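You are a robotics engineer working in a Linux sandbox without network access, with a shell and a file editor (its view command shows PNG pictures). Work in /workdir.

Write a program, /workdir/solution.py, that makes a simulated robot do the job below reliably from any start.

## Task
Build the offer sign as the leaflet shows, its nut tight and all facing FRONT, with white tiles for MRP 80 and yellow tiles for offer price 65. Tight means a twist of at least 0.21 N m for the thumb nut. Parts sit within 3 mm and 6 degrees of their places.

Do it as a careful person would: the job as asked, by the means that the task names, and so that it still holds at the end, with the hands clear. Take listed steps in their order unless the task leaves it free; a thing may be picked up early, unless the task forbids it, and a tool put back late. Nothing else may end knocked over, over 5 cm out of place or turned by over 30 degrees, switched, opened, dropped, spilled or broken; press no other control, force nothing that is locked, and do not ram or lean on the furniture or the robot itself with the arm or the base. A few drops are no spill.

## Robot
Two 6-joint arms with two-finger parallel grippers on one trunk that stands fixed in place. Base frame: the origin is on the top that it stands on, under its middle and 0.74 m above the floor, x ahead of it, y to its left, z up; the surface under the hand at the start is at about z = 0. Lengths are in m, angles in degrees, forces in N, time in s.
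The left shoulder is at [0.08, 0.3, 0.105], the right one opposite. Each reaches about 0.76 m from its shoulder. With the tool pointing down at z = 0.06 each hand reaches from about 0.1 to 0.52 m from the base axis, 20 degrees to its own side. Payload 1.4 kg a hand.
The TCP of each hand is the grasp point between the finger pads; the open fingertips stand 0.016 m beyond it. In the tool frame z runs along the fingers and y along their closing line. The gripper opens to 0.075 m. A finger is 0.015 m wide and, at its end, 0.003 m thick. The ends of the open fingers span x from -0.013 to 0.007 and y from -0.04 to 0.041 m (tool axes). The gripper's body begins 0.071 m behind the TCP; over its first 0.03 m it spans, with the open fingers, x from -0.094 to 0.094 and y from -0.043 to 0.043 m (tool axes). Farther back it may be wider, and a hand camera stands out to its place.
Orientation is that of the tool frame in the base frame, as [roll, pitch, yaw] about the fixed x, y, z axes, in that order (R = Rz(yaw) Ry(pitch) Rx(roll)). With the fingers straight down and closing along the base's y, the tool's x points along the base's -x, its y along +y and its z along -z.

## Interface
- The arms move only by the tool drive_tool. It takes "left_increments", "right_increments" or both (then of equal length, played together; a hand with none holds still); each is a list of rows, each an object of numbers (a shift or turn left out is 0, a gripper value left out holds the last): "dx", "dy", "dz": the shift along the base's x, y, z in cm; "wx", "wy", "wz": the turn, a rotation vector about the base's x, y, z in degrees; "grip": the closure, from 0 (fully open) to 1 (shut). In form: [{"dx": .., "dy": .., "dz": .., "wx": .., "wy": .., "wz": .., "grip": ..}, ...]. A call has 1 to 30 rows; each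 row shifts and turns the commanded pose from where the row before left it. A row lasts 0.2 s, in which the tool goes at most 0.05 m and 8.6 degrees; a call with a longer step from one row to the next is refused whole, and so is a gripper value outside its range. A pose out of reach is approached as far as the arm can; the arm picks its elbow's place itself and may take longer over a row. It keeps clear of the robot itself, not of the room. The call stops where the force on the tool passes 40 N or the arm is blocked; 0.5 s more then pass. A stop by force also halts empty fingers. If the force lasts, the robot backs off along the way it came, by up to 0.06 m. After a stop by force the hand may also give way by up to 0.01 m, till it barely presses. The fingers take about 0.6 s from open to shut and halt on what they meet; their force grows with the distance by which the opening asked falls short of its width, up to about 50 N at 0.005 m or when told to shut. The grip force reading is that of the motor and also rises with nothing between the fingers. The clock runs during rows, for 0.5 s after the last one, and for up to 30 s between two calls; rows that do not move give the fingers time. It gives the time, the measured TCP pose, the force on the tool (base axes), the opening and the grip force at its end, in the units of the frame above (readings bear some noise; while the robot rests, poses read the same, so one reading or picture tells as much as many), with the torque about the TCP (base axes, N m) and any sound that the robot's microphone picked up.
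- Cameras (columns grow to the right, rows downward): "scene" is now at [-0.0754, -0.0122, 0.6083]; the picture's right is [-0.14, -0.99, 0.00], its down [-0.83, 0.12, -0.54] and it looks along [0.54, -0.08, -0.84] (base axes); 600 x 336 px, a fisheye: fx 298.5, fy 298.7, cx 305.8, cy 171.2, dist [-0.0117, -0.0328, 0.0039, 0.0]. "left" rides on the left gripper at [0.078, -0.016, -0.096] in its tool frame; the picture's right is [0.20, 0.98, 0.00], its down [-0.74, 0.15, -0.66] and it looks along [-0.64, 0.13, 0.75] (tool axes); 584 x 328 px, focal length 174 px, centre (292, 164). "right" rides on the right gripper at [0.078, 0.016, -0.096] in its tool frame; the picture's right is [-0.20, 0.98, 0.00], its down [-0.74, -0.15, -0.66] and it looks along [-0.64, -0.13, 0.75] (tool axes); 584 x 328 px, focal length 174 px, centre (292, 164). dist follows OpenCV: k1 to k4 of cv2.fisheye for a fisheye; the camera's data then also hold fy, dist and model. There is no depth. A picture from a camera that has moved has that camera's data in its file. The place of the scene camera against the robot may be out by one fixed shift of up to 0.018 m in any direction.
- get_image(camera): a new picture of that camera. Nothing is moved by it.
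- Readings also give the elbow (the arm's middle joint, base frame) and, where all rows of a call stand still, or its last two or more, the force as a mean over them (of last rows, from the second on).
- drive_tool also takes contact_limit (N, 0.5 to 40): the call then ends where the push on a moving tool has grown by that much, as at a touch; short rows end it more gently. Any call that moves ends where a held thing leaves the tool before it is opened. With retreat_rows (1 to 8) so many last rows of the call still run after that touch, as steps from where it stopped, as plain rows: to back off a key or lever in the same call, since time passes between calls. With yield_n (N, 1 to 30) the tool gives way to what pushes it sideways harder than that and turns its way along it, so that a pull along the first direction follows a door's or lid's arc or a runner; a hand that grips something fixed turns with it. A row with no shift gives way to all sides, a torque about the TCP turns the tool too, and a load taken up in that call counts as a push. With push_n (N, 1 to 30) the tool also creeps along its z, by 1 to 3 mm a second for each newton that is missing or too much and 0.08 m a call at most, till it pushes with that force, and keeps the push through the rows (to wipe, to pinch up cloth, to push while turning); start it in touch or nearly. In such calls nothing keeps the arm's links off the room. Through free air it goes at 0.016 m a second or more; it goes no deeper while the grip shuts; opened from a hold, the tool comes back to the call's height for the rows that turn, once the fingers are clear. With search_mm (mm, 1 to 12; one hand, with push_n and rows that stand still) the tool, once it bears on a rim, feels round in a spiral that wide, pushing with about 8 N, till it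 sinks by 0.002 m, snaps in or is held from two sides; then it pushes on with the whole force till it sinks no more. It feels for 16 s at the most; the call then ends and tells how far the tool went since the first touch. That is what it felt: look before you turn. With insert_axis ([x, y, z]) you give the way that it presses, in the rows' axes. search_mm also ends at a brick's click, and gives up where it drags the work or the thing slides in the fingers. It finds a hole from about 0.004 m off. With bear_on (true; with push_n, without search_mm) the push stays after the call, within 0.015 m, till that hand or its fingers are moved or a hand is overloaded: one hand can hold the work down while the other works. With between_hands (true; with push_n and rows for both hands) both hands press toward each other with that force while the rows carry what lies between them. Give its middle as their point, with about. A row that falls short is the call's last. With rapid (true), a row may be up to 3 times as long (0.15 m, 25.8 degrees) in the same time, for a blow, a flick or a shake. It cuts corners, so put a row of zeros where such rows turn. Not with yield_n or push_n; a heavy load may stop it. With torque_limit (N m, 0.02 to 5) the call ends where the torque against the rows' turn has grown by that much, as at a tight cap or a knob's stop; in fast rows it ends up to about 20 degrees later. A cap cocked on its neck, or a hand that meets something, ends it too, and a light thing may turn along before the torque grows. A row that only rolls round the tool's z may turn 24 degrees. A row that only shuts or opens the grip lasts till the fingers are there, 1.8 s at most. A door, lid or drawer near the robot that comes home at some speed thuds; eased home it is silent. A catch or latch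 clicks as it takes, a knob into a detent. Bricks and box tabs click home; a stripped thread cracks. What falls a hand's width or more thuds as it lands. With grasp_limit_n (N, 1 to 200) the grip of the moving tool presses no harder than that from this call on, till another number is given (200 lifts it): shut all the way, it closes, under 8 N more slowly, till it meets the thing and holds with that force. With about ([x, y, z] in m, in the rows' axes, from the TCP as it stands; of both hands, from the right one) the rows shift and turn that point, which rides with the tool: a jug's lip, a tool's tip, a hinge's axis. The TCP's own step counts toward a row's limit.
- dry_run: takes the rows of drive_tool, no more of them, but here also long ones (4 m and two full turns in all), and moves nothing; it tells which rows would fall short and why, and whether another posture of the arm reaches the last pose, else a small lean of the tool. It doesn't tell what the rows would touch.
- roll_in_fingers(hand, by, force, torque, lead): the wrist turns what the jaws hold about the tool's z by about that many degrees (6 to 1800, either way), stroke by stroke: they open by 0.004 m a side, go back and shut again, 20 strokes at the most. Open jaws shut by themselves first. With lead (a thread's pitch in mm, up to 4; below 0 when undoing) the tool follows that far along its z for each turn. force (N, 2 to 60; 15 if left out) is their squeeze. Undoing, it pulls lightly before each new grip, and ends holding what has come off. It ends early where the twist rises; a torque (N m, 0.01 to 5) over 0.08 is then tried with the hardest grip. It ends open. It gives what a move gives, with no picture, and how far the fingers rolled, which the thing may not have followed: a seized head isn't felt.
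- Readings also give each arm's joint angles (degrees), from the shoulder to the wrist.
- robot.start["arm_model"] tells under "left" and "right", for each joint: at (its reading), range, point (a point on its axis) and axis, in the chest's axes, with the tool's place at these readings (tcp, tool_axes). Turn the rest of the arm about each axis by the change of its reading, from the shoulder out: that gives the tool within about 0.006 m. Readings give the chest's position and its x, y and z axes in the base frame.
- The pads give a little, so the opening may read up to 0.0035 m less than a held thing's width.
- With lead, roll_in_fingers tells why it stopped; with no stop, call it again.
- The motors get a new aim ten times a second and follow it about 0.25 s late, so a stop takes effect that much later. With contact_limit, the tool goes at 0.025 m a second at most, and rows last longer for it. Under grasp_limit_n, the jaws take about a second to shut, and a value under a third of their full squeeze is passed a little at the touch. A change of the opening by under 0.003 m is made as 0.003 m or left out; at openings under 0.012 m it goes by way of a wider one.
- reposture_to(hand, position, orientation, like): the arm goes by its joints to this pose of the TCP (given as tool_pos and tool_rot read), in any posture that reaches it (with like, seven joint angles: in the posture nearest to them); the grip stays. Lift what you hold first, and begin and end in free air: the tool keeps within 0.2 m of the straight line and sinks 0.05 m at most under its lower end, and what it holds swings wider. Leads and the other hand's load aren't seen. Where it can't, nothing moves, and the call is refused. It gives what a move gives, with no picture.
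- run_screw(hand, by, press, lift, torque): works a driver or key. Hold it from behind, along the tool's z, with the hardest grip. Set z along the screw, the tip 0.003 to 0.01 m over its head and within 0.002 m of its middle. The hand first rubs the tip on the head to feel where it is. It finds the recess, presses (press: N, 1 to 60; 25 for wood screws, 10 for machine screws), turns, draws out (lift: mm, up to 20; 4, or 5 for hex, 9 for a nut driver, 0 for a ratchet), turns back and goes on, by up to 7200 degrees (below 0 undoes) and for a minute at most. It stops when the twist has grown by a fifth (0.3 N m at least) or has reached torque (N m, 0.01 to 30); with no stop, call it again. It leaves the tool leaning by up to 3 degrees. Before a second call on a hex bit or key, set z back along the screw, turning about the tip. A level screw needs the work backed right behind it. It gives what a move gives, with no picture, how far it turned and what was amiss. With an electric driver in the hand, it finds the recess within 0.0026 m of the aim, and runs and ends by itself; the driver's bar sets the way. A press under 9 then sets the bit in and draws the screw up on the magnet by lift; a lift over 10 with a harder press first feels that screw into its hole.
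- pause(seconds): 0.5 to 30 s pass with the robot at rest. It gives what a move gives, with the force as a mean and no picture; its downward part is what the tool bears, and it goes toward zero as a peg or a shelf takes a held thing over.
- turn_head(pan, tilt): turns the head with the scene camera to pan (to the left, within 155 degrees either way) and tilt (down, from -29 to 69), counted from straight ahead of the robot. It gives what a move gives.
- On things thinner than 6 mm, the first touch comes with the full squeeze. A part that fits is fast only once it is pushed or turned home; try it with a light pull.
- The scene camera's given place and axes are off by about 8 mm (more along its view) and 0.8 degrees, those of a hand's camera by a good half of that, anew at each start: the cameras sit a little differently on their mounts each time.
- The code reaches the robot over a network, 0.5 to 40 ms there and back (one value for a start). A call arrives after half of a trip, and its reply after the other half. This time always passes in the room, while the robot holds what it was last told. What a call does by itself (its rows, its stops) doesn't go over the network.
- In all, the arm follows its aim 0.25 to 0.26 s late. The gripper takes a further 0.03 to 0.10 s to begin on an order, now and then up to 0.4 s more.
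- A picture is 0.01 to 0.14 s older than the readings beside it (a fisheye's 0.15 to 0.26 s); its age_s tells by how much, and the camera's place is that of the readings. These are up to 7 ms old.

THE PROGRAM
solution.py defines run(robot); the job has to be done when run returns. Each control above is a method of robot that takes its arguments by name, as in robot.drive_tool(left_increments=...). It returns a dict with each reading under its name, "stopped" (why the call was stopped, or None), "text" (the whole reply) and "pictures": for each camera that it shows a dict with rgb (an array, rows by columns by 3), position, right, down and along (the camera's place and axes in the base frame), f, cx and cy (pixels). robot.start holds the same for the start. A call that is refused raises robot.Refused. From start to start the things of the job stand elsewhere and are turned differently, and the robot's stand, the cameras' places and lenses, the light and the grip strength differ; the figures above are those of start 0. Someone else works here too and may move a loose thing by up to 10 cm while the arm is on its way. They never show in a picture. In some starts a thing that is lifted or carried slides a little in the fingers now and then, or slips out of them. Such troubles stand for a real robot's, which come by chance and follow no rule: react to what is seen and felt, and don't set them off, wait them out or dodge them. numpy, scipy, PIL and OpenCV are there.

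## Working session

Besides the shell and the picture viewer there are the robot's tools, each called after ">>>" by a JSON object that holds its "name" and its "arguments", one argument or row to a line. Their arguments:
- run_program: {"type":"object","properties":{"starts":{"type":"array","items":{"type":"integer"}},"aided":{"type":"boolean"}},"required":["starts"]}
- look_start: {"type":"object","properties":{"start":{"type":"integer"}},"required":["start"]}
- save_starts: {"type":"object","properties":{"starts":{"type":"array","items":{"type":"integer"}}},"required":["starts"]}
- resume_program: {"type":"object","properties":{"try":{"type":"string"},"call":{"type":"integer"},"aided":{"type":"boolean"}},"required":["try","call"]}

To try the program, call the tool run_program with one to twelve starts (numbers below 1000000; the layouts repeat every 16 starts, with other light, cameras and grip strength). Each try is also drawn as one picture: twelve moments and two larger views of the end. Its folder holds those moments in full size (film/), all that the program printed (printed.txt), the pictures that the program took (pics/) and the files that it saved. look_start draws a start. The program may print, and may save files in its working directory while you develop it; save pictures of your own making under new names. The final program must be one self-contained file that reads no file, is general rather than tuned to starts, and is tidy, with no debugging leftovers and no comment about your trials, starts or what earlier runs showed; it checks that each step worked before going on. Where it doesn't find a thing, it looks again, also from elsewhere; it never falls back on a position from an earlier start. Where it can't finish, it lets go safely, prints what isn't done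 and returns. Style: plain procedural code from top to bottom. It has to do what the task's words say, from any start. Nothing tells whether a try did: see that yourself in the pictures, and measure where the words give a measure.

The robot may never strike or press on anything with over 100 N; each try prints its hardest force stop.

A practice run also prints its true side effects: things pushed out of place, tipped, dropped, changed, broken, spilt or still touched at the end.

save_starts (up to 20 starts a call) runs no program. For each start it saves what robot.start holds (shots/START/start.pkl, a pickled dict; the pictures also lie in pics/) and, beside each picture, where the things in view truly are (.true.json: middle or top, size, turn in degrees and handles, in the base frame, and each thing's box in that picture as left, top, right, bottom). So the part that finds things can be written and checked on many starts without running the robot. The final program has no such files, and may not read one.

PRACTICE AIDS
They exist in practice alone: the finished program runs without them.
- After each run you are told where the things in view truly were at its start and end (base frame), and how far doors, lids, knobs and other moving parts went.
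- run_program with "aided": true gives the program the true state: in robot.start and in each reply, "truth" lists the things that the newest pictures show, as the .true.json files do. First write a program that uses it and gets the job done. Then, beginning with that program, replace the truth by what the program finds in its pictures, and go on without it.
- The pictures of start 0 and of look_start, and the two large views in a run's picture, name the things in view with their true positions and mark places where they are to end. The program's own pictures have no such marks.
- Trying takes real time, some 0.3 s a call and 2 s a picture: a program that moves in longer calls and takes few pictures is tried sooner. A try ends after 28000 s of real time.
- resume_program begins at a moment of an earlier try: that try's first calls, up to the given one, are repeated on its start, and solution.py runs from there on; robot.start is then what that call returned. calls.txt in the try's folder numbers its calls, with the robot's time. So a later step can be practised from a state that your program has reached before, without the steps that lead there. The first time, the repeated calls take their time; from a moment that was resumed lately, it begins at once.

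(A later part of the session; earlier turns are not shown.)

```bash
cd /workdir/src; cat h_find.py i_move.py j_plan.py
```

```text
from g_fit import *
# ---------------------------------------------------------------- finding things on the table

CELL = 0.003
GRID = np.stack(np.meshgrid(np.arange(-0.06, 0.69, CELL), np.arange(-0.63, 0.63, CELL), indexing="ij"), -1)
TOPS = {"foot": FOOT_TOP, "rail": 0.026, "rack": RACK_TOP, "stand": STAND_TOP, "nut": 0.012, "column": COLUMN_HEIGHT}
LOOSE, ROUND = ("foot", "rail", "nut", "column"), ("nut", "column")
ON_TABLE = spread_of(6, 6, 0.1, 0.05, 0.05, 3)
IN_HOLDER = {"rack": spread_of(0.4, 0.4, 0.2, 1, 0.3, 0.7), "stand": spread_of(0.7, 0.7, 0.2, 2.5, 0.1, 0.3)}
LEAST_LIKENESS = {"nut": 0.72}


def pattern(name, x, y):
    """Where each material speaks for the part, or against it, in a view from above."""
    def within(width, depth, at_x=0.0, at_y=0.0):
        return 1.0 * ((np.abs(x - at_x) < width / 2) & (np.abs(y - at_y) < depth / 2))

    def between(inner, outer):
        return 1.0 * ((np.hypot(x, y) >= inner) & (np.hypot(x, y) < outer))

    if name == "foot":
        label = within(0.09, 0.02, 0, -0.038)
        return {DARK: 2 * within(0.158, 0.108) - within(0.19, 0.14) - label, YELLOW: 3 * label}
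    if name == "rail":
        return {RED: 1.5 * within(0.276, 0.03) - 0.5 * within(0.31, 0.05)}
    if name == "rack":
        return {WOOD: 1.6 * within(0.165, 0.115) - 0.6 * within(0.19, 0.14)}
    if name == "stand":
        return {WOOD: 1.5 * within(0.3, 0.04) - 0.5 * within(0.33, 0.06)}
    if name == "nut":
        return {DARK: between(0, 0.015) - 0.5 * between(0.02, 0.028)}
    return {PALE: between(0.006, 0.012) - 0.3 * between(0.016, 0.023), DARK: 6 * between(0, 0.0035) - between(0.007, 0.012)}


def top_view(pic, eye, bodies, height):
    """The material maps on a level plane, and where that plane shows."""
    points = apply(inverse(eye), np.concatenate([GRID, np.full(GRID.shape[:2] + (1,), height)], -1))
    pixels = project(pic, points)
    coarse = points[::2, ::2]
    shows = unhidden(pic, bodies, None, eye, coarse.reshape(-1, 3)).reshape(coarse.shape[:2])
    maps = np.concatenate([sample(pic.maps[..., :4], pixels), sample(pic.maps[..., 4:], pixels)], -1)
    return maps, np.kron(shows, np.ones((2, 2), bool))[:GRID.shape[0], :GRID.shape[1]]


def candidates(pic, eye, bodies, name, allowed):
    """The poses on the table at which the picture looks most like the part."""
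    maps, shows = top_view(pic, eye, bodies, TOPS[name])
    half = 10 if name in ROUND else 56
    spots = np.stack(np.meshgrid(*[np.arange(-half, half + 1) * CELL] * 2, [0], indexing="ij"), -1)[:, :, 0]
    yaws = [0] if name in ROUND else np.arange(0, 360 if name == "foot" else 180, 5) * DEG
    scores = np.zeros((len(yaws),) + GRID.shape[:2], np.float32)
    for score, yaw in zip(scores, yaws):
        local = apply(turn(2, -yaw), spots)
        for material, weights in pattern(name, local[..., 0], local[..., 1]).items():
            score += cv2.filter2D(maps[..., material] * shows, -1, weights, borderType=cv2.BORDER_CONSTANT)
    best, poses = scores.max(0) * allowed, []
    while len(poses) < (8 if name in ROUND else 3) and best.max() > 3:
        at = np.unravel_index(best.argmax(), best.shape)
        poses.append(shift(*GRID[at], 0) @ turn(2, yaws[scores[:, at[0], at[1]].argmax()]))
        best[np.linalg.norm(GRID - GRID[at], axis=-1) < 0.025] = 0
    return poses


def depth_in(solids, points):
    """How deep each point lies inside the solids; negative outside, by no more than its distance."""
    return np.max([-(points @ body.planes[:, :3].T + body.planes[:, 3]).max(-1) for body in solids], 0)


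def find(s, pic, name, near=None):
    """The best fit of a part that stands on the table, anywhere or near a pose; None if the picture shows none."""
    eye, part = pose_of(s, pic.camera), AS_FOUND[name]
    bodies = [body for body in all_bodies(s) if body[0] not in riders_of(s, name) + [name]]
    allowed = (np.abs(GRID - [0.33, 0]) < [0.29, 0.5]).all(-1)
    if near is not None:
        allowed &= np.linalg.norm(GRID - near[:2, 3], axis=-1) < 0.16
    spread, best, best_score = ON_TABLE * np.r_[np.ones(5), name not in ROUND], None, LEAST_LIKENESS.get(name, 0.5)
    rise = eye[2, :3] @ slope_of(s, pic.camera)[:3]
    height_spread = np.sqrt(rise @ s.cov @ rise)
    for pose in candidates(pic, eye, bodies, name, allowed):
        middle = pose[:3, 3] + 0.008 * Z
        if any(depth_in(solids, apply(inverse(place), middle)) > -0.008 for _, place, solids in bodies):
            continue
        for flip in (0, np.pi) if name == "rack" else (0,):
            view = inverse(eye) @ pose @ turn(2, flip)
            along_sight = np.r_[inverse(view)[:3, 3] / eye[2, 3] * height_spread, 0, 0, 0]
            fit = fit_part(pic, bodies, name, part, eye, view, np.diag(spread ** 2) + np.outer(along_sight, along_sight))
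            if fits_well(fit) and likeness(pic, name, fit) > best_score:
                best, best_score = fit, likeness(pic, name, fit)
    return best


def enter_found(s, pic, name, fit):
    pose = on_table(pose_of(s, pic.camera) @ fit.view)
    enter(s, name, "table", pose, spread_of(60, 60, 0.1, 0.05, 0.05, 20 * (name not in ROUND)))
    rough = np.linalg.inv(np.eye(6) + np.diag(spread_of(2, 2, 4, 2, 2, 1) ** 2) @ fit.weight)
    observe(s, name, pic.camera, fit.measured, fit.weight @ rough)
    if name == "rail":
        s.rail_checked = False
    if name == "stand" and pose[1, 1] < 0:
        turn_round(s, name)
    for rider, kind, place in RIDERS.get(name, ()):
        enter(s, rider, name, shift(*place), IN_HOLDER[name], kind)


def likeness(pic, name, fit):
    """How well a fit shows that the part is there; the column must also show its dark bore."""
    if name != "column":
        return fit.share * min(1, fit.found.sum() / 25)
    spokes = apply(turn(2, np.arange(12) * np.pi / 6), 0.009 * X)
    pixels = project(pic, apply(fit.view, np.vstack([np.zeros(3), spokes]) + COLUMN_HEIGHT * Z))
    light = sample(pic.rgb, pixels[None])[0].sum(1) / pic.table.sum()
    return fit.share * ramp(np.sort(light[1:])[1] - light[0], 0.1, 0.3)


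def map_clutter(s, pic):
    """Distance field of all that stands about and is no part of the job: pale cards lean back, the rest is cartons."""
    eye = pose_of(s, pic.camera)
    colours = cv2.GaussianBlur(pic.rgb, (0, 0), 1) / pic.table
    light = colours.mean(-1) + 1e-3
    blue, green = (colours[..., 2] - colours[..., 0]) / light, np.abs(colours[..., 1] / light - 1)
    tinted = (np.abs(blue) > 0.16) | (green > 0.07) | (light < 0.4)
    cards = (blue > 0.06) & (blue < 0.3) & (green < 0.04) & (light > 0.65)
    cards = ndimage.grey_closing(ndimage.binary_opening(cards, np.ones((4, 4))).astype(np.float32), 25)
    points = apply(inverse(eye), np.concatenate([GRID[::2, ::2], 0 * GRID[::2, ::2, :1]], -1))
    pixels = project(pic, points)
    tall = [body for body in all_bodies(s) if body[0] not in LOOSE or parent_of(s, body[0]) != "table"]
    shows, renewed = (ndimage.grey_erosion(unhidden(pic, bodies, None, eye, points.reshape(-1, 3)).reshape(points.shape[:2]), 5)
                      for bodies in (all_bodies(s), tall))
    taken = sample(np.maximum(ndimage.grey_closing(tinted.astype(np.float32), 3), cards), pixels) > 0.5
    taken = ndimage.grey_opening(taken & shows, 3)
    leaning = np.minimum(2.8 * 2 * CELL * (ndimage.distance_transform_edt(taken) + 0.5), 0.28)
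    heights = taken * np.where(ndimage.binary_dilation(sample(cards, pixels) > 0.5, iterations=2), leaning, 0.09)
    s.heights = np.where(renewed, heights, s.heights)
    s.clutter = 2 * CELL * (ndimage.distance_transform_edt(s.heights[..., None] <= np.arange(60) * 2 * CELL) - 0.5)
from h_find import *
# ---------------------------------------------------------------- driving the arms
# The joints stick till the command leads them by STICTION, so each command is given that lead.

ROW_SHIFT, ROW_TURN = 0.04, 7.5 * DEG


def take_reading(s, reading):
    s.reading = reading
    for hand, arm in s.arms.items():
        q = backward(hand, read_pose(reading, hand))
        if np.abs(q - arm.q).max() > 0.08 * DEG:
            allow_for_move(s, hand, np.abs(q - arm.q).max())
            arm.slack = np.clip(arm.slack + (q - arm.q) / (0.2 * DEG), -1, 1)
        arm.q, arm.width = q, reading[hand + "_width"]


def rows_through(hand, aims, pace=1.0):
    """Rows for drive_tool that lead through the joint angles, each within a row's limits."""
    rows = []
    for a, b in zip(aims, aims[1:]):
        poses = forward(hand, np.linspace(a, b, 9))
        far = np.linalg.norm(np.diff(poses[:, :3, 3], axis=0), axis=1).max() / ROW_SHIFT
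        turned = Rotation.from_matrix(poses[1:, :3, :3] @ inverse(poses[:-1, :3, :3])).magnitude().max() / ROW_TURN
        poses = forward(hand, np.linspace(a, b, int(8 * max(far, turned, np.abs(b - a).max() / 8 / ROW_TURN) / pace) + 2))
        shifts = 100 * np.diff(poses[:, :3, 3], axis=0)
        turns = Rotation.from_matrix(poses[1:, :3, :3] @ inverse(poses[:-1, :3, :3])).as_rotvec(degrees=True)
        rows += [dict(zip(("dx", "dy", "dz", "wx", "wy", "wz"), row)) for row in np.c_[shifts, turns].tolist()]
    return rows


def drive(s, hand, aims, pace=1.0, rest=1, opening=None, **options):
    """Commands the joint angles one after the other."""
    arm, load = s.arms[hand], held_by(s, hand)
    aims = [arm.aim] + [np.clip(aim, JOINT_LOW - 0.5 * DEG, JOINT_HIGH + 0.5 * DEG) for aim in aims]
    rows = rows_through(hand, aims, pace) + [{} for _ in range(rest)]
    if opening is not None:
        rows[0]["grip"] = float(1 - opening / OPEN)
    for first in range(0, len(rows), 30):
        take_reading(s, s.robot.drive_tool(**{hand + "_increments": rows[first:first + 30]}, **options))
        trouble = s.reading["stopped"] or ("out of reach" in s.reading["text"] and "out of reach")
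        if load and arm.width < 0.003:
            forget(s, load)
            trouble = f"the {load} slipped out"
        if trouble:
            arm.aim = arm.q + arm.sticks.mean(0)
            if "joint 4 at its end" in s.reading["text"] and arm.q[3] > 0:
                arm.aim[3] = JOINT_HIGH[3] + DEG
            raise Setback(f"the {hand} arm stopped: {trouble}")
    arm.aim = aims[-1]


def set_opening(s, hand, opening, **options):
    take_reading(s, s.robot.drive_tool(**{hand + "_increments": [{"grip": float(1 - opening / OPEN)}]}, **options))


def relax(s, hand):
    """Takes the command back to where the arm is, so that it no longer presses on anything."""
    arm = s.arms[hand]
    drive(s, hand, [arm.q + arm.sticks.mean(0)], pace=0.3)


def with_lead(arm, path):
    """Commands that bring the sticking joints along the path."""
    if np.isnan(path).any():
        raise Setback("a pose is out of reach")
    aims, at, lead = [], arm.q, arm.aim - arm.q
    for q in path:
        moves = np.abs(q - at) > 0.1 * DEG
        lead = np.where(moves, np.where(q > at, arm.sticks[1], arm.sticks[0]), lead)
        at = np.where(moves, q, at)
        aims.append(at + lead)
    return aims


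JOINT_SETS = np.array(list(np.ndindex(*[2] * 6)), bool)[1:]


def settle(s, hand, goal, point, tolerance, tries=10):
    """Brings a frame that rides on the tool to the goal, within a tolerance for each of its six freedoms.

    No joint can be set finer than about a tenth of a degree, so each try moves as few of them as it can.
    """
    arm, extra = s.arms[hand], np.zeros(6)
    for attempt in range(tries + 1):
        error = to_twist(inverse(pose_of(s, hand) @ point) @ goal) / tolerance
        if np.abs(error).max() < 1 or attempt == tries:
            return np.abs(error).max()
        slope = adjoint(inverse(point)) @ joint_twists(hand, arm.q) / tolerance[:, None]
        options = []
        for joints in JOINT_SETS:
            part, step = slope[:, joints], np.zeros(6)
            step[joints] = np.linalg.solve(part.T @ part + np.eye(joints.sum()) / (4 * DEG) ** 2, part.T @ error)
            step = np.clip(arm.q + step, JOINT_LOW, JOINT_HIGH + 0.3 * DEG) - arm.q
            scatter = (slope ** 2) @ (joints * (0.12 * DEG) ** 2)
            options.append((((error - slope @ step) ** 2 + scatter).sum() + 0.02 * joints.sum(), step))
        step = min(options, key=lambda option: option[0])[1]
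        before, way = arm.q, (step > 0).astype(int)
        lead = np.where(step != 0, arm.sticks[way, range(6)] + extra * (extra * step > 0), arm.sticks.mean(0))
        drive(s, hand, [arm.q + step + lead], rest=2)
        moved = (arm.q - before) * np.sign(step) > 0.13 * DEG
        surprise = moved * np.clip(arm.aim - arm.q - arm.sticks[way, range(6)], -0.6 * DEG, 0.6 * DEG)
        arm.sticks += surprise * np.where(np.arange(2)[:, None] == way, 0.55, 0.15)
        extra = np.where(moved, 0, extra * (extra * step > 0) + 0.12 * DEG * np.sign(step))


def follow(s, hand, path, **options):
    drive(s, hand, with_lead(s.arms[hand], path), **options)


def follow_freely(s, hand, path, **options):
    """A move through free air; where the joints come to rest also tells how far they sag."""
    arm = s.arms[hand]
    last = path[-1] - ([arm.q] + list(path))[-2]
    follow(s, hand, path, rest=2, **options)
    arm.sticks += 0.5 * (np.abs(last) > DEG) * np.clip(arm.aim - arm.q - arm.sticks[1 * (last > 0), range(6)], -DEG, DEG)
from i_move import *
# ---------------------------------------------------------------- room to move

AMPLE = 0.04  # a clearance beyond this counts for nothing more
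ARM_BERTH = 0.025  # extra room that one arm leaves the other
PARKED = {hand: np.array([30 * SIDE[hand], -10, 80, 65, 0, 0]) * DEG for hand in HANDS}


def skin(solids, spacing):
    """Points spread over the surfaces of the solids."""
    points = []
    for body in solids:
        for a, b, c in body.corners[ConvexHull(body.corners).simplices]:
            count = int(3 * max(np.linalg.norm(b - a), np.linalg.norm(c - a), np.linalg.norm(c - b)) / spacing) + 1
            u, v = np.tril_indices(count + 1)
            points.append(a + np.outer(count - u, b - a) / count + np.outer(v, c - a) / count)
    corners = [body.corners for body in solids]
    points, kept = np.vstack(corners + points), []
    while len(points):
        kept.append(points[0])
        points = points[np.linalg.norm(points - points[0], axis=1) > 0.75 * spacing]
    return np.array(kept)


FINGER_SKIN = np.vstack([FINGER_TIP, skin(FINGERS[1].solids, 0.012)])
HAND_SKINS = {hand: skin([BODY] + CAMERA_SOLIDS[hand], 0.016) for hand in HANDS}
LINK_SKINS = [skin(solids, spacing) for solids, spacing in zip(LINK_SOLIDS, (0.05, 0.045, 0.028, 0.03))]
PART_SKINS = {kind: skin(part.solids, 0.014) for kind, part in MODELS.items()}


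def clearance(s, bodies, points, floor=0.01):
    """Distance of each point from the bodies, the clutter and the table top, which counts as lying `floor` lower."""
    flat = points.reshape(-1, 3)
    room = np.minimum(flat[:, 2] + floor, AMPLE)
    if s.clutter is not None:
        cells = (flat - np.r_[GRID[0, 0], 0]) / (2 * CELL)
        room = np.minimum(room, ndimage.map_coordinates(s.clutter, cells.T, order=1, mode="nearest"))
    x, y, z = np.ascontiguousarray(flat.T)
    for name, pose, solids in bodies:
        corners, berth = apply(pose, np.vstack([body.corners for body in solids])), ARM_BERTH * name.startswith(HANDS)
        low, high = corners.min(0) - AMPLE - berth, corners.max(0) + AMPLE + berth
        near = np.flatnonzero((z < high[2]) & (z > low[2]) & (y < high[1]) & (y > low[1]) & (x < high[0]) & (x > low[0]))
        if len(near):
            room[near] = np.minimum(room[near], -depth_in(solids, apply(inverse(pose), flat[near])) - berth)
    return room.reshape(points.shape[:-1])


def obstacles(s, hands, without=()):
    """All bodies but these hands' own, what they hold, and the parts named."""
    skipped = list(without) + [name for hand in hands for name in riders_of(s, hand)]
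    return [body for body in all_bodies(s) if not body[0].startswith(tuple(hands)) and body[0] not in skipped]


def arm_room(s, hand, q, width, bodies, load=None):
    """Least clearance of the arm at each row of motor angles; the fingertips and a load may go close by things."""
    arm = s.arms[hand]
    poses = base_error(hand, arm.errors) @ np.array(links(hand, np.nan_to_num(q + joint_errors(hand, arm, q))))
    finger = FINGER_SKIN + [0, width / 2, 0]
    points = np.vstack([finger, finger * [1, -1, 1], HAND_SKINS[hand]])
    grip = apply(poses[4], points)
    room = (clearance(s, bodies, grip) + 0.008 * ramp(points[:, 2], -0.015, 0.005)).min(-1)
    limbs = np.concatenate([apply(pose, link) for pose, link in zip(poses, LINK_SKINS)], -2)
    room = np.minimum(room, clearance(s, [body for body in bodies if body[0] not in ("base", "unknown")], limbs).min(-1))
    if load is not None:
        load = apply(poses[4], load)
        room = np.minimum(room, clearance(s, bodies, load, 0).min(-1))
        grip = np.concatenate([grip, load], -2)
    own = -depth_in(LINK_SOLIDS[0], apply(inverse(poses[0]), grip)).max(-1) + 0.005
    outward = apply(turn(2, -np.nan_to_num(q[..., 0])) @ inverse(BASE[hand]) @ poses[3], np.zeros(3))[..., 0]
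    return np.where((joint_room(q) < -0.2 * DEG) | (outward < 0.05), -1, np.minimum(room, own))


def load_of(s, hand):
    """Points on all that the hand carries, in the tool's frame, or None."""
    points = [apply(relative(s, name, hand)[0], PART_SKINS[s.things[name].kind]) for name in riders_of(s, hand)]
    return np.vstack(points) if points else None


def within_reach(s, hand, poses, pivot=np.zeros(3)):
    """Motor angles for tool poses; where the wrist can't bend far enough, the tool leans about the pivot instead."""
    q = motor_angles(s, hand, poses)
    for _ in range(4):
        excess = np.nan_to_num(np.maximum(q[..., 3] - JOINT_HIGH[3] + 0.1 * DEG, 0))
        centre = shift(*np.moveaxis(apply(poses, pivot), -1, 0)) @ turn(2, np.nan_to_num(q[..., 0]))
        poses = centre @ turn(1, -0.7 * excess) @ inverse(centre) @ poses
        q = motor_angles(s, hand, poses)
    return q


def leg_is_clear(s, hand, a, b, trip):
    """Whether the straight way between two sets of angles is clear; near the trip's ends less room will do."""
    q = np.linspace(a, b, int(np.abs(b - a).max() / (2.5 * DEG)) + 2)
    needed = np.min([0.7 * room + 0.03 * trip.berth * np.abs(q - end).max(1) / DEG for end, room in trip.ends], 0)
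    needed = np.minimum(needed, trip.berth)
    return all((arm_room(s, hand, q[k::3], s.arms[hand].width, trip.bodies, trip.load) > needed[k::3]).all()
               for k in range(min(3, len(q))))


def waypoints(s, hand, start, goal, trip):
    """Clear postures to pass through: first those straight above the ends, then random ones along the way."""
    above = within_reach(s, hand, raised(true_pose(s, hand, start), np.array([0.04, 0.09])))
    above = np.vstack([above, within_reach(s, hand, raised(true_pose(s, hand, goal), np.array([0.04, 0.09])))])
    mix, size = s.random.uniform(-0.1, 1.1, (400, 1)).clip(0, 1), s.random.uniform(0.1, 1.5, (400, 1))
    vias = start + mix * (goal - start) + size * s.random.normal([0, -25, -25, 0, 0, 0], [8, 8, 12, 14, 8, 15], (400, 6)) * DEG
    vias = np.clip(vias, JOINT_LOW + 2 * DEG, JOINT_HIGH - 2 * DEG)
    vias = vias[np.argsort(np.linalg.norm(vias - start, axis=1) + np.linalg.norm(vias - goal, axis=1))]
    vias = vias[arm_room(s, hand, vias, s.arms[hand].width, trip.bodies, trip.load) > trip.berth + 0.002]
    return list(above[joint_room(above) > -0.2 * DEG]) + list(vias[::max(1, len(vias) // 50)])


def route(s, hand, goal):
    """Motor angles that lead to the goal clear of everything, by way of up to two postures; None if there are none."""
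    start, trip = s.arms[hand].q, SimpleNamespace(bodies=obstacles(s, [hand]), load=load_of(s, hand))
    rooms = arm_room(s, hand, np.array([start, goal]), s.arms[hand].width, trip.bodies, trip.load)
    trip.ends = list(zip((start, goal), np.minimum(rooms, rooms / 0.7) - 0.001))
    for trip.berth in (0.02, 0.014, 0.009) if rooms[1] >= 0 else ():
        if leg_is_clear(s, hand, start, goal, trip):
            return [goal]
        outs, ins = [], []
        for via in waypoints(s, hand, start, goal, trip):
            leaves, arrives = (leg_is_clear(s, hand, end, via, trip) for end in (start, goal))
            if leaves and arrives:
                return [via, via, goal]
            pairs = [(via, other) for other in ins[:2] + ins[2:][-2:]] * leaves
            pairs += [(other, via) for other in outs[:2] + outs[2:][-2:]] * arrives
            for first, second in pairs:
                if leg_is_clear(s, hand, first, second, trip):
                    return [first, first, second, second, goal]
            outs, ins = outs + [via] * leaves, ins + [via] * arrives
    return None


def travel(s, hand, goal, **options):
    path = None if np.isnan(goal).any() else route(s, hand, goal)
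    if path is None:
        raise Setback(f"the {hand} arm finds no clear way")
    follow_freely(s, hand, path, **options)


def line_to(s, hand, goal, pivot=np.zeros(3), **options):
    """Takes the tool along a straight line to the goal."""
    start = pose_of(s, hand)
    twist = to_twist(inverse(start) @ goal)
    count = int(max(np.linalg.norm(twist[:3]) / 0.008, np.linalg.norm(twist[3:]) / (4 * DEG))) + 1
    poses = np.array([start @ from_twist(twist * k / count) for k in range(1, count + 1)])
    follow(s, hand, within_reach(s, hand, poses, pivot), **options)


def park(s, *hands):
    for hand in hands:
        if np.abs(s.arms[hand].q - PARKED[hand]).max() > 4 * DEG:
            travel(s, hand, PARKED[hand])


def viewpoints(s, hand, spots, weigh, keep_clear=()):
    """Worth and motor angles of postures in which the hand's camera sees the spots; `weigh` rates the lines of sight."""
    def angles(low, high):
        return s.random.uniform(low, high, 8000) * DEG

    arm, mount, middle = s.arms[hand], s.things[hand + " camera"].pose, spots.mean(0)
    azimuth = np.arctan2(*(middle - BASE[hand][:3, 3])[1::-1])
    eyes = (turn(2, azimuth + angles(-30, 30)) @ turn(1, angles(-75, 25)) @ turn(0, angles(-40, 40))
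            @ turn(2, angles(-110, 110)) @ DOWN @ mount)
    sight = (eyes @ turn(0, angles(-5, 28)) @ turn(1, angles(-35, 35)))[:, :3, 2]
    distance = s.random.uniform(0.11, 0.4, len(eyes))
    eyes[:, :3, 3] = middle - distance[:, None] * sight
    q, seen = motor_angles(s, hand, eyes @ inverse(mount)), apply(inverse(eyes), spots)
    worth = weigh(sight) * (joint_room(q) > 4 * DEG) * (np.abs(q[:, 4]) < 42 * DEG) / (distance + 0.08)
    q, eyes, seen, worth = (values[worth > 0] for values in (q, eyes, seen, worth))
    shows = (np.abs(seen[..., 0]) < 1.4 * seen[..., 2]) & (np.abs(seen[..., 1]) < 0.85 * seen[..., 2])
    for pose, solids in [(np.eye(4), [BODY])] + [(finger_offset(s, hand, side), FINGERS[side].solids) for side in FINGERS]:
        shows &= ~hides(solids, (inverse(pose) @ mount)[:3, 3], apply(inverse(pose) @ mount, seen), 3 * MM)
    bodies, views = obstacles(s, [hand]), []
    for _, pose, solids in bodies:
        if depth_in(solids, apply(inverse(pose), middle)) > -0.25:
            shows &= ~hides(solids, (inverse(pose) @ eyes)[:, None, :3, 3], apply(inverse(pose), spots), -1 * MM)
    worth *= shows.mean(1) ** 2 / (1 + 0.06 * np.linalg.norm(q - arm.q, axis=1))
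    ranked = np.argsort(-worth)[:(worth > 0).sum()]
    while len(ranked) and len(views) < 6:
        batch, ranked = ranked[:100], ranked[100:]
        clear = batch[arm_room(s, hand, q[batch], arm.width, bodies + list(keep_clear)) > 0.028]
        views += [(worth[k], hand, q[k]) for k in clear]
    return views


def go_to_view(s, hands, spots, weigh, keep_clear=()):
    """Brings the camera of one of the hands to where it sees the spots best; gives that hand, or None."""
    views = [view for hand in hands for view in viewpoints(s, hand, spots, weigh, keep_clear)]
    for _, hand, goal in sorted(views, key=lambda view: -view[0])[:5]:
        path = route(s, hand, goal)
        if path is not None:
            follow_freely(s, hand, path)
            return hand
    return None
```

```bash
cd /workdir/src; cat k_seek.py l_hold.py
```

```text
from j_plan import *
# ---------------------------------------------------------------- keeping track of the table

OVERVIEWS = np.array([[-50, -10, 97, 83, 0, 0], [-20, -8, 93, 82, 15, 35]]) * DEG  # postures of the left arm


def differs(a, b, distance, angle):
    return np.linalg.norm((a - b)[:3, 3]) > distance or abs(wrap(yaw_of(a) - yaw_of(b))) > angle


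def catch_up(s, pic, name):
    """Seeks a loose part near its last place, and enters it anew if it has been moved; tells whether it has."""
    fit = find(s, pic, name, pose_of(s, name))
    if fit is None or likeness(pic, name, fit) < 0.6:
        return False
    move = inverse(pose_of(s, name)) @ pose_of(s, pic.camera) @ fit.view
    turned = {"foot": np.abs(yaw_of(move)), "rail": np.abs(wrap(2 * yaw_of(move))) / 2}.get(name, 0)
    if np.linalg.norm(move[:2, 3]) < 0.007 and turned < 3 * DEG:
        return False
    enter_found(s, pic, name, fit)
    note("moved", name, move)
    return True


def in_doubt(name, fit):
    return fit is not None and (fit.share < (0.5 if name in ROUND else 0.7) or name == "rail" and fit.lengthwise < 0.4)


def look(s, camera):
    """Takes a picture into the estimate; gives it, with the fits of the parts and the names of those that have moved."""
    pic = prepare(s, camera, s.robot.get_image(camera=camera)["pictures"][camera])
    if camera in HANDS and s.arms[camera].width > 0.03 and not held_by(s, camera):
        fit_fingers(s, pic, camera)
    pic.fits = fit_picture(s, pic, [name for name in PARTS if camera in HANDS or name not in TILES + ["header"]])
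    pic.doubtful = [name for name in LOOSE if parent_of(s, name) == "table" and in_doubt(name, pic.fits[name])]
    pic.moved = [name for name in pic.doubtful if camera == "scene" and catch_up(s, pic, name)]
    pic.fits.update(fit_picture(s, pic, pic.moved))
    note(s, pic)
    return pic


def find_missing(s, pic):
    for name in ("rack", "stand") + LOOSE:
        fit = None if name in s.things else find(s, pic, name, s.last_seen.get(name))
        if fit is not None:
            enter_found(s, pic, name, fit)
            note("found", name, round(likeness(pic, name, fit), 2), s)


def check_table(s):
    """Looks over the whole table with both arms out of the way."""
    park(s, *HANDS)
    pic = look(s, "scene")
    find_missing(s, pic)
    map_clutter(s, pic)


def inspect(s, spots, weigh, keep_clear=()):
    """Looks at the spots with the hand that sees them best; gives the picture."""
    park(s, *HANDS)
    hand = go_to_view(s, HANDS, spots, weigh, keep_clear)
    if hand is None:
        raise Setback("no hand gets a view")
    return look(s, hand)


def locate(s, *names):
    """Makes sure that the parts' places are known; what the head doesn't see, the hands search for."""
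    check_table(s)
    patches = [np.array([x, y, 0]) for x in (0.13, 0.3, 0.45) for y in (0, -0.18, 0.18, -0.38, 0.38)]
    unknown = [("unknown", np.eye(4), [box(0.3, 1, 1.4, 0, 0.11)])]
    for name in names:
        near = s.last_seen.get(name, shift(0.2, 0, 0))[:3, 3]
        for patch in sorted(patches, key=lambda patch: np.linalg.norm(patch - near)):
            if name not in s.things:
                find_missing(s, inspect(s, patch + np.c_[rectangle(0, 0, 0.14, 0.14), np.zeros(4)], from_above, unknown))
        if name not in s.things:
            raise Setback(f"the {name} is nowhere to be seen")


def from_above(sight):
    return -sight[:, 2]


def from_aside(sight):
    return np.hypot(sight[:, 0], sight[:, 1])


def rouse(s):
    """Lifts the arms out of the head's view and finds the parts from there."""
    for hand in HANDS:
        follow_freely(s, hand, [np.array([0, 5, 70, 65, 0, 0]) * DEG, PARKED[hand]])
    s.robot.turn_head(pan=0, tilt=60)
    picture = s.robot.get_image(camera="scene")["pictures"]["scene"]
    enter(s, "scene camera", "table", given_eye(picture), spread_of(10, 10, 14, 0.8, 0.8, 0.8))
    pic = prepare(s, "scene", picture)
    find_missing(s, pic)
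    fit_picture(s, pic, ("rack", "stand") + LOOSE)
    map_clutter(s, pic)


def survey(s):
    """Gets to know each arm's errors from a few looks of its own, and makes sure of all parts."""
    for hand in HANDS:
        park(s, OTHER[hand])
        for posture in OVERVIEWS:
            travel(s, hand, posture * np.array([SIDE[hand], 1, 1, 1, SIDE[hand], SIDE[hand]]))
            find_missing(s, look(s, hand))
    locate(s, "rack", "stand", *LOOSE)


# ---------------------------------------------------------------- reading the print

# The tiles' digits as 12 rows of 8 dots, a byte a row.
GLYPHS = {digit: np.unpackbits(np.frombuffer(bytes.fromhex(dots), np.uint8)) for digit, dots in (
    ("0", "3c7e666666666666667e7e3c"), ("3", "3c7e66660e1c0e06667e7e3c"), ("5", "7e7e60607e7e0606667e7e3c"),
    ("6", "3c7e6660607e7e66667e7e3c"), ("7", "7e7e0e0e0c1c183838383870"), ("8", "3c7e66667e3c7e66667e7e3c"))}


def face_points(x, y, z):
    return np.stack(np.meshgrid(x, y, z), -1).transpose(2, 0, 1, 3).reshape(-1, 3)


def colours_at(s, pic, name, points):
    """Colours of points on a part, and which of them show."""
    points = apply(relative(s, name, pic.camera)[0], points)
    return sample(pic.rgb, project(pic, points[None]))[0], unhidden(pic, all_bodies(s), name, pose_of(s, pic.camera), points)


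def read_tiles(s, wanted):
    """Reads the digits in the rack; gives the names of the tiles with the wanted colours and digits."""
    dots, tiles = face_points((np.arange(8) - 3.5) * 0.00275, -0.006, 0.0565 - np.arange(12) * 0.003), {}
    for _ in range(3):
        unread, inward = [name for name in TILES if name not in tiles.values()], pose_of(s, "rack")[:3, 1]
        spots = np.vstack([apply(pose_of(s, name), dots[[0, 7, -8, -1]]) for name in unread or TILES])
        pic = inspect(s, spots, lambda sight: np.maximum(sight @ inward, 0))
        for name in unread:
            colours, shows = colours_at(s, pic, name, dots)
            if shows.mean() > 0.75:
                match, digit = max((-np.corrcoef(colours[shows, 1], glyph[shows])[0, 1], digit) for digit, glyph in GLYPHS.items())
                note("read", name, digit, match)
                if match > 0.7:
                    tiles[s.things[name].kind, digit] = name
        if all(tile in tiles for tile in wanted):
            return [tiles[tile] for tile in wanted]
    raise Setback("the digits can't be read")


def check_rail_front(s):
    """Looks at a long side of the rail: only its front bears white lettering."""
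    across = pose_of(s, "rail")[:3, 1]
    spots = apply(pose_of(s, "rail"), face_points(np.linspace(-0.11, 0.11, 6), (-0.014, 0.014), 0.03))
    pic = inspect(s, spots, lambda sight: np.abs(sight @ across))
    side, pale = np.sign(inverse(relative(s, "rail", pic.camera)[0])[1, 3]), []
    for x in (np.r_[-0.086:-0.06:0.002, 0.036:0.11:0.002], np.r_[-0.125:-0.095:0.004, -0.05:0.025:0.004]):
        colours, shows = colours_at(s, pic, "rail", face_points(-side * x, side * 0.014, np.r_[0.011:0.024:0.002]))
        pale.append((colours[shows, 1] > 0.55 * colours[shows, 0]).mean() if shows.mean() > 0.3 else np.nan)
    lettering, plain = pale
    note("rail front", side, lettering, plain)
    if not (fits_well(pic.fits["rail"]) and plain < 0.08 and (lettering < 0.05 or lettering > 0.2)):
        raise Setback("the rail's lettering can't be made out")
    if (lettering > 0.2) != (side < 0):
        turn_round(s, "rail")
    s.rail_checked = True
from k_seek import *
# ---------------------------------------------------------------- taking hold of parts
# A hold is the tool's pose in the part's frame. The pads lie on upright faces, and the tool may lean along them.
# Holds in one row of a table differ only by a spin that leaves a round part as it is.

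RIMS = {"table": 0.0, "foot": ROD_TOP, "rail": RAIL_HEIGHT, "rack": RACK_TOP, "stand": STAND_TOP}


def hold_table(kind, width, opening, spots, most_lean, turns, spins=1):
    """The holds of a kind of part, but for those in which the hand would touch the part or what it stands on."""
    solids, finger = MODELS[kind].solids, FINGER_SKIN + [0, opening / 2, 0]
    top, holds, dislikes, hovers = max(body.corners[:, 2].max() for body in solids), [], [], []
    for x, z in spots:
        for lean in np.arange(-most_lean, most_lean + 1, 7) * DEG:
            hold = shift(x, 0, z) @ turn(1, lean) @ DOWN
            points = apply(hold, np.vstack([finger, HAND_SKINS["left"]]))
            if depth_in(solids, points).max() < -0.006 and points[:, 2].min() > 0.001:
                for yaw in np.arange(turns) / turns * 2 * np.pi:
                    holds.append(turn(2, yaw + np.arange(spins) / spins * 2 * np.pi) @ hold)
                    dislikes.append(0.5 * abs(lean) + 3 * abs(x))
                    hovers.append(max(top + 0.028 - z, 0.04) + 0.02)
    return SimpleNamespace(width=width, opening=opening, holds=np.array(holds), dislike=np.array(dislikes),
                           hover=np.array(hovers))


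HOLDS = {
    "foot": hold_table("foot", 0.008, 0.04, [(0, 0.082)], 28, 24),
    "column": hold_table("column", 0.026, 0.052, [(0, 0.045), (0, 0.058)], 35, 1, 16),
    "rail": hold_table("rail", 0.028, 0.052, [(0, 0.0225)], 35, 2),
    "nut": hold_table("nut", 0.031, 0.055, [(0, 0.0195)], 21, 1, 16),
    "white": hold_table("white", 0.012, 0.034, [(0, 0.044), (0, 0.053)], 42, 2),
    "header": hold_table("header", 0.008, 0.04, [(x, z) for x in (0, -0.05) for z in (0.095, 0.108, 0.12)], 42, 2),
}
HOLDS["yellow"] = HOLDS["white"]
DRAG_HOLDS = {"foot": HOLDS["foot"], "rail": hold_table("rail", 0.028, 0.052, [(-0.06, 0.0225), (0.06, 0.0225)], 35, 2)}


def station(s, parent, place):
    """A place for a part on a parent: its pose, and how far it has to go straight up from there to be free."""
    return SimpleNamespace(pose=pose_of(s, parent) @ place, draw=max(RIMS[parent] - place[2, 3], 0) + 0.004)


def station_of(s, name):
    return station(s, s.things[name].parent, s.things[name].pose)


def joint_margin(q):
    """1 is plenty of room in all joints, 0 none."""
    return np.minimum(joint_room(q) / (6 * DEG) + 0.1, 1)


def clear_margin(s, hand, name, end, holds, hovers, bodies):
    """The hand's clearance as it comes down open, shuts and lifts; 1 is plenty, 0 none."""
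    kind, tools = HOLDS[s.things[name].kind], end.pose @ holds
    heights = np.array([0 * hovers, 0.3 * hovers, 0.6 * hovers, hovers])
    q = within_reach(s, hand, raised(tools, heights))
    coming = arm_room(s, hand, q, kind.opening, bodies + [(name, end.pose, s.things[name].model.solids)])
    q = within_reach(s, hand, raised(tools, np.array([[0], [0.5], [1]]) * (end.draw + 0.012)))
    return (np.minimum(coming.min(0) - 0.002, arm_room(s, hand, q, kind.width, bodies).min(0)) - 0.001) / 0.007


def best_carry(s, name, start, goal, least=0.0):
    """The hand and the holds at both ends that leave most margin; None if none leaves `least`."""
    kind, ends, best = HOLDS[s.things[name].kind], (start, goal), None
    bodies = obstacles(s, HANDS, [name] + riders_of(s, name))
    for hand in HANDS:
        q = np.array([[motor_angles(s, hand, raised(end.pose @ kind.holds, height)) for height in (0, end.draw)] for end in ends])
        margins, unchecked = joint_margin(q).min(1), np.ones(q[:, 0].shape[:-1], bool)
        dislike = kind.dislike[:, None] + np.nan_to_num(np.abs(q[:, 0, ..., 4:]) @ [0.15, 0.06])
        dislike += sum(np.linalg.norm((end.pose - BASE[hand])[:2, 3]) for end in ends)
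        while True:
            worth = np.where(margins > least, margins - dislike, -np.inf)
            rows = np.argsort(-worth.max(-1).min(0))[:5]
            spins = np.argsort(-worth[:, rows], axis=-1)[..., :3]
            row, (first, last), top = rows[0], spins[:, 0, 0], worth[:, rows[0]].max(-1).min()
            if top <= (best.worth if best else -np.inf):
                break
            if not unchecked[[0, 1], row, [first, last]].any():
                best = SimpleNamespace(worth=top, margin=margins[[0, 1], row, [first, last]].min(), hand=hand,
                                       hold=kind.holds[row, first], last_hold=kind.holds[row, last], hover=kind.hover[row])
                break
            for k, end in enumerate(ends):
                at = np.repeat(rows, spins.shape[-1]), spins[k].ravel()
                room = clear_margin(s, hand, name, end, kind.holds[at], kind.hover[at[0]], bodies)
                margins[k][at], unchecked[k][at] = np.minimum(margins[k][at], room), False
    return best


def look_before_grasp(s, hand, name, first):
    """Makes sure that the part is still there. One in a holder stays put, so from close by it need not show."""
    loose = parent_of(s, name) == "table"
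    for _ in range(2):
        pic = look(s, hand)
        if pic.doubtful and look(s, "scene").moved:
            raise Setback("something has been moved")
        fit = pic.fits[name]
        if fit is None or fits_well(fit) or not loose and (fit.share > 0.25 or not first):
            return
    if loose and not riders_of(s, name):
        forget(s, name)
    raise Setback(f"the {name} doesn't show where it was")


def approach(s, name, hand, hold, hover):
    """Brings the open fingers round a part."""
    def tool(height):
        return raised(pose_of(s, name) @ hold, height)

    park(s, OTHER[hand])
    travel(s, hand, within_reach(s, hand, tool(hover)), opening=HOLDS[s.things[name].kind].opening)
    for k, height in enumerate((0.014, 0.002)):
        look_before_grasp(s, hand, name, k == 0)
        line_to(s, hand, tool(height), pace=0.6, rest=2)
    if settle(s, hand, tool(0), np.eye(4), spread_of(1.2, 0.9, 1, 1.5, 2, 1.5)) > 3:
        raise Setback(f"the fingers don't get round the {name}")


def grasp(s, name, hand, force=200):
    kind = HOLDS[s.things[name].kind]
    set_opening(s, hand, 0, grasp_limit_n=force)
    if abs(s.arms[hand].width + 0.001 - kind.width) > 0.003:
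        note("missed", hand, s)
        set_opening(s, hand, kind.opening)
        loosen(s, name, spread_of(4, 4, 1, 2, 2, 5))
        raise Setback(f"the fingers didn't close on the {name}")


def allow_for_slide(s, name, distance, angle):
    """A held part may have slid along the pads by so many millimetres and degrees."""
    loosen(s, name, spread_of(distance, 0.1 * distance, distance, 0.1 * angle, angle, 0.1 * angle), inverse(s.things[name].pose))


def pick(s, name, carry):
    """Takes a part and lifts it free. The pads centre it between them and lay its faces along them."""
    hand, start = carry.hand, station_of(s, name)
    s.origin = s.things[name].parent, s.things[name].pose
    note("PICK", name, hand, carry.margin, carry.hold @ DOWN)
    approach(s, name, hand, carry.hold, carry.hover)
    grasp(s, name, hand)
    offset = to_twist(inverse(pose_of(s, hand)) @ pose_of(s, name) @ carry.hold) * [1, 0, 1, 0, 1, 0]
    enter(s, name, hand, from_twist(offset) @ inverse(carry.last_hold), np.zeros(6), s.things[name].kind)
    loosen(s, name, spread_of(1.5, 0.3, 1.5, 0.4, 1.5, 0.4), carry.last_hold)
    line_to(s, hand, raised(pose_of(s, hand), start.draw + 0.02), pace=0.4, rest=2)
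    note("lifted", hand, s)


def move_part(s, name, pose, **options):
    """Takes a held part along a straight line to the pose."""
    thing = s.things[name]
    line_to(s, thing.parent, pose @ inverse(thing.pose), thing.pose[:3, 3], **options)


def carry_to(s, name, pose):
    thing = s.things[name]
    travel(s, thing.parent, within_reach(s, thing.parent, pose @ inverse(thing.pose), thing.pose[:3, 3]), pace=0.7)


def let_go(s, name, parent, place, spread):
    """Opens the hand, enters the part at its place and draws the hand up from it."""
    thing = s.things[name]
    hand, top = thing.parent, max(body.corners[:, 2].max() for body in thing.model.solids)
    relax(s, hand)
    set_opening(s, hand, HOLDS[thing.kind].opening)
    enter(s, name, parent, place, spread, thing.kind)
    tool = pose_of(s, hand)
    line_to(s, hand, raised(tool, max(pose_of(s, name)[2, 3] + top + 0.035 - tool[2, 3], 0.04)), pace=0.6, rest=2)


def set_down(s, name, spot):
    """Stands a held part on the table."""
    hand = parent_of(s, name)
    carry_to(s, name, raised(spot, 0.025))
    allow_for_slide(s, name, 2, 3)
    look(s, hand)
    move_part(s, name, raised(spot, -0.003), pace=0.25, rest=3)
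    let_go(s, name, "table", on_table(pose_of(s, name)), spread_of(3, 3, 0.1, 0.05, 0.05, 2 * (name not in ROUND)))
    look(s, hand)
    note("set down", name, s)


def free_spots(s, name, keep_clear=()):
    """Poses on the table, in random order, with room all round the part."""
    x, y, yaw = s.random.uniform([0.1, -0.42, -np.pi], [0.52, 0.42, np.pi], (1500, 3)).T
    poses = shift(x, y, 0) @ turn(2, yaw)
    bodies = obstacles(s, HANDS, [name]) + list(keep_clear)
    room = clearance(s, bodies, apply(poses, PART_SKINS[s.things[name].kind][::2]), floor=1).min(-1)
    return poses[room > min(0.035, 0.7 * room.max())]


def needs_detour(s, name, goal):
    """Whether a part would get to its goal much more easily from another spot on the table."""
    direct = best_carry(s, name, station_of(s, name), goal)
    least = direct.margin + 0.35 if direct else 0
    return least < 0.85 and best_carry(s, name, goal, goal, least) is not None


def set_aside(s, name, later, goal, keep_clear=()):
    """Moves a part to a free spot from which it can be carried to its goal, as things will stand `later`."""
    start, spots, best = station_of(s, name), free_spots(s, name, keep_clear), None
    way = sum(np.linalg.norm((spots - end.pose)[:, :2, 3], axis=1) for end in (start, goal))
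    for spot in spots[np.argsort(way)][:80]:
        between, least = station(s, "table", spot), best[0] if best else 0.1
        second = best_carry(later, name, between, goal, least)
        first = second and best_carry(s, name, start, between, least)
        if first:
            best = min(first.margin, second.margin), first, spot
            if best[0] > 0.8:
                break
    if best is None:
        raise Setback(f"there is no spot to set the {name} aside")
    pick(s, name, best[1])
    set_down(s, name, best[2])
```

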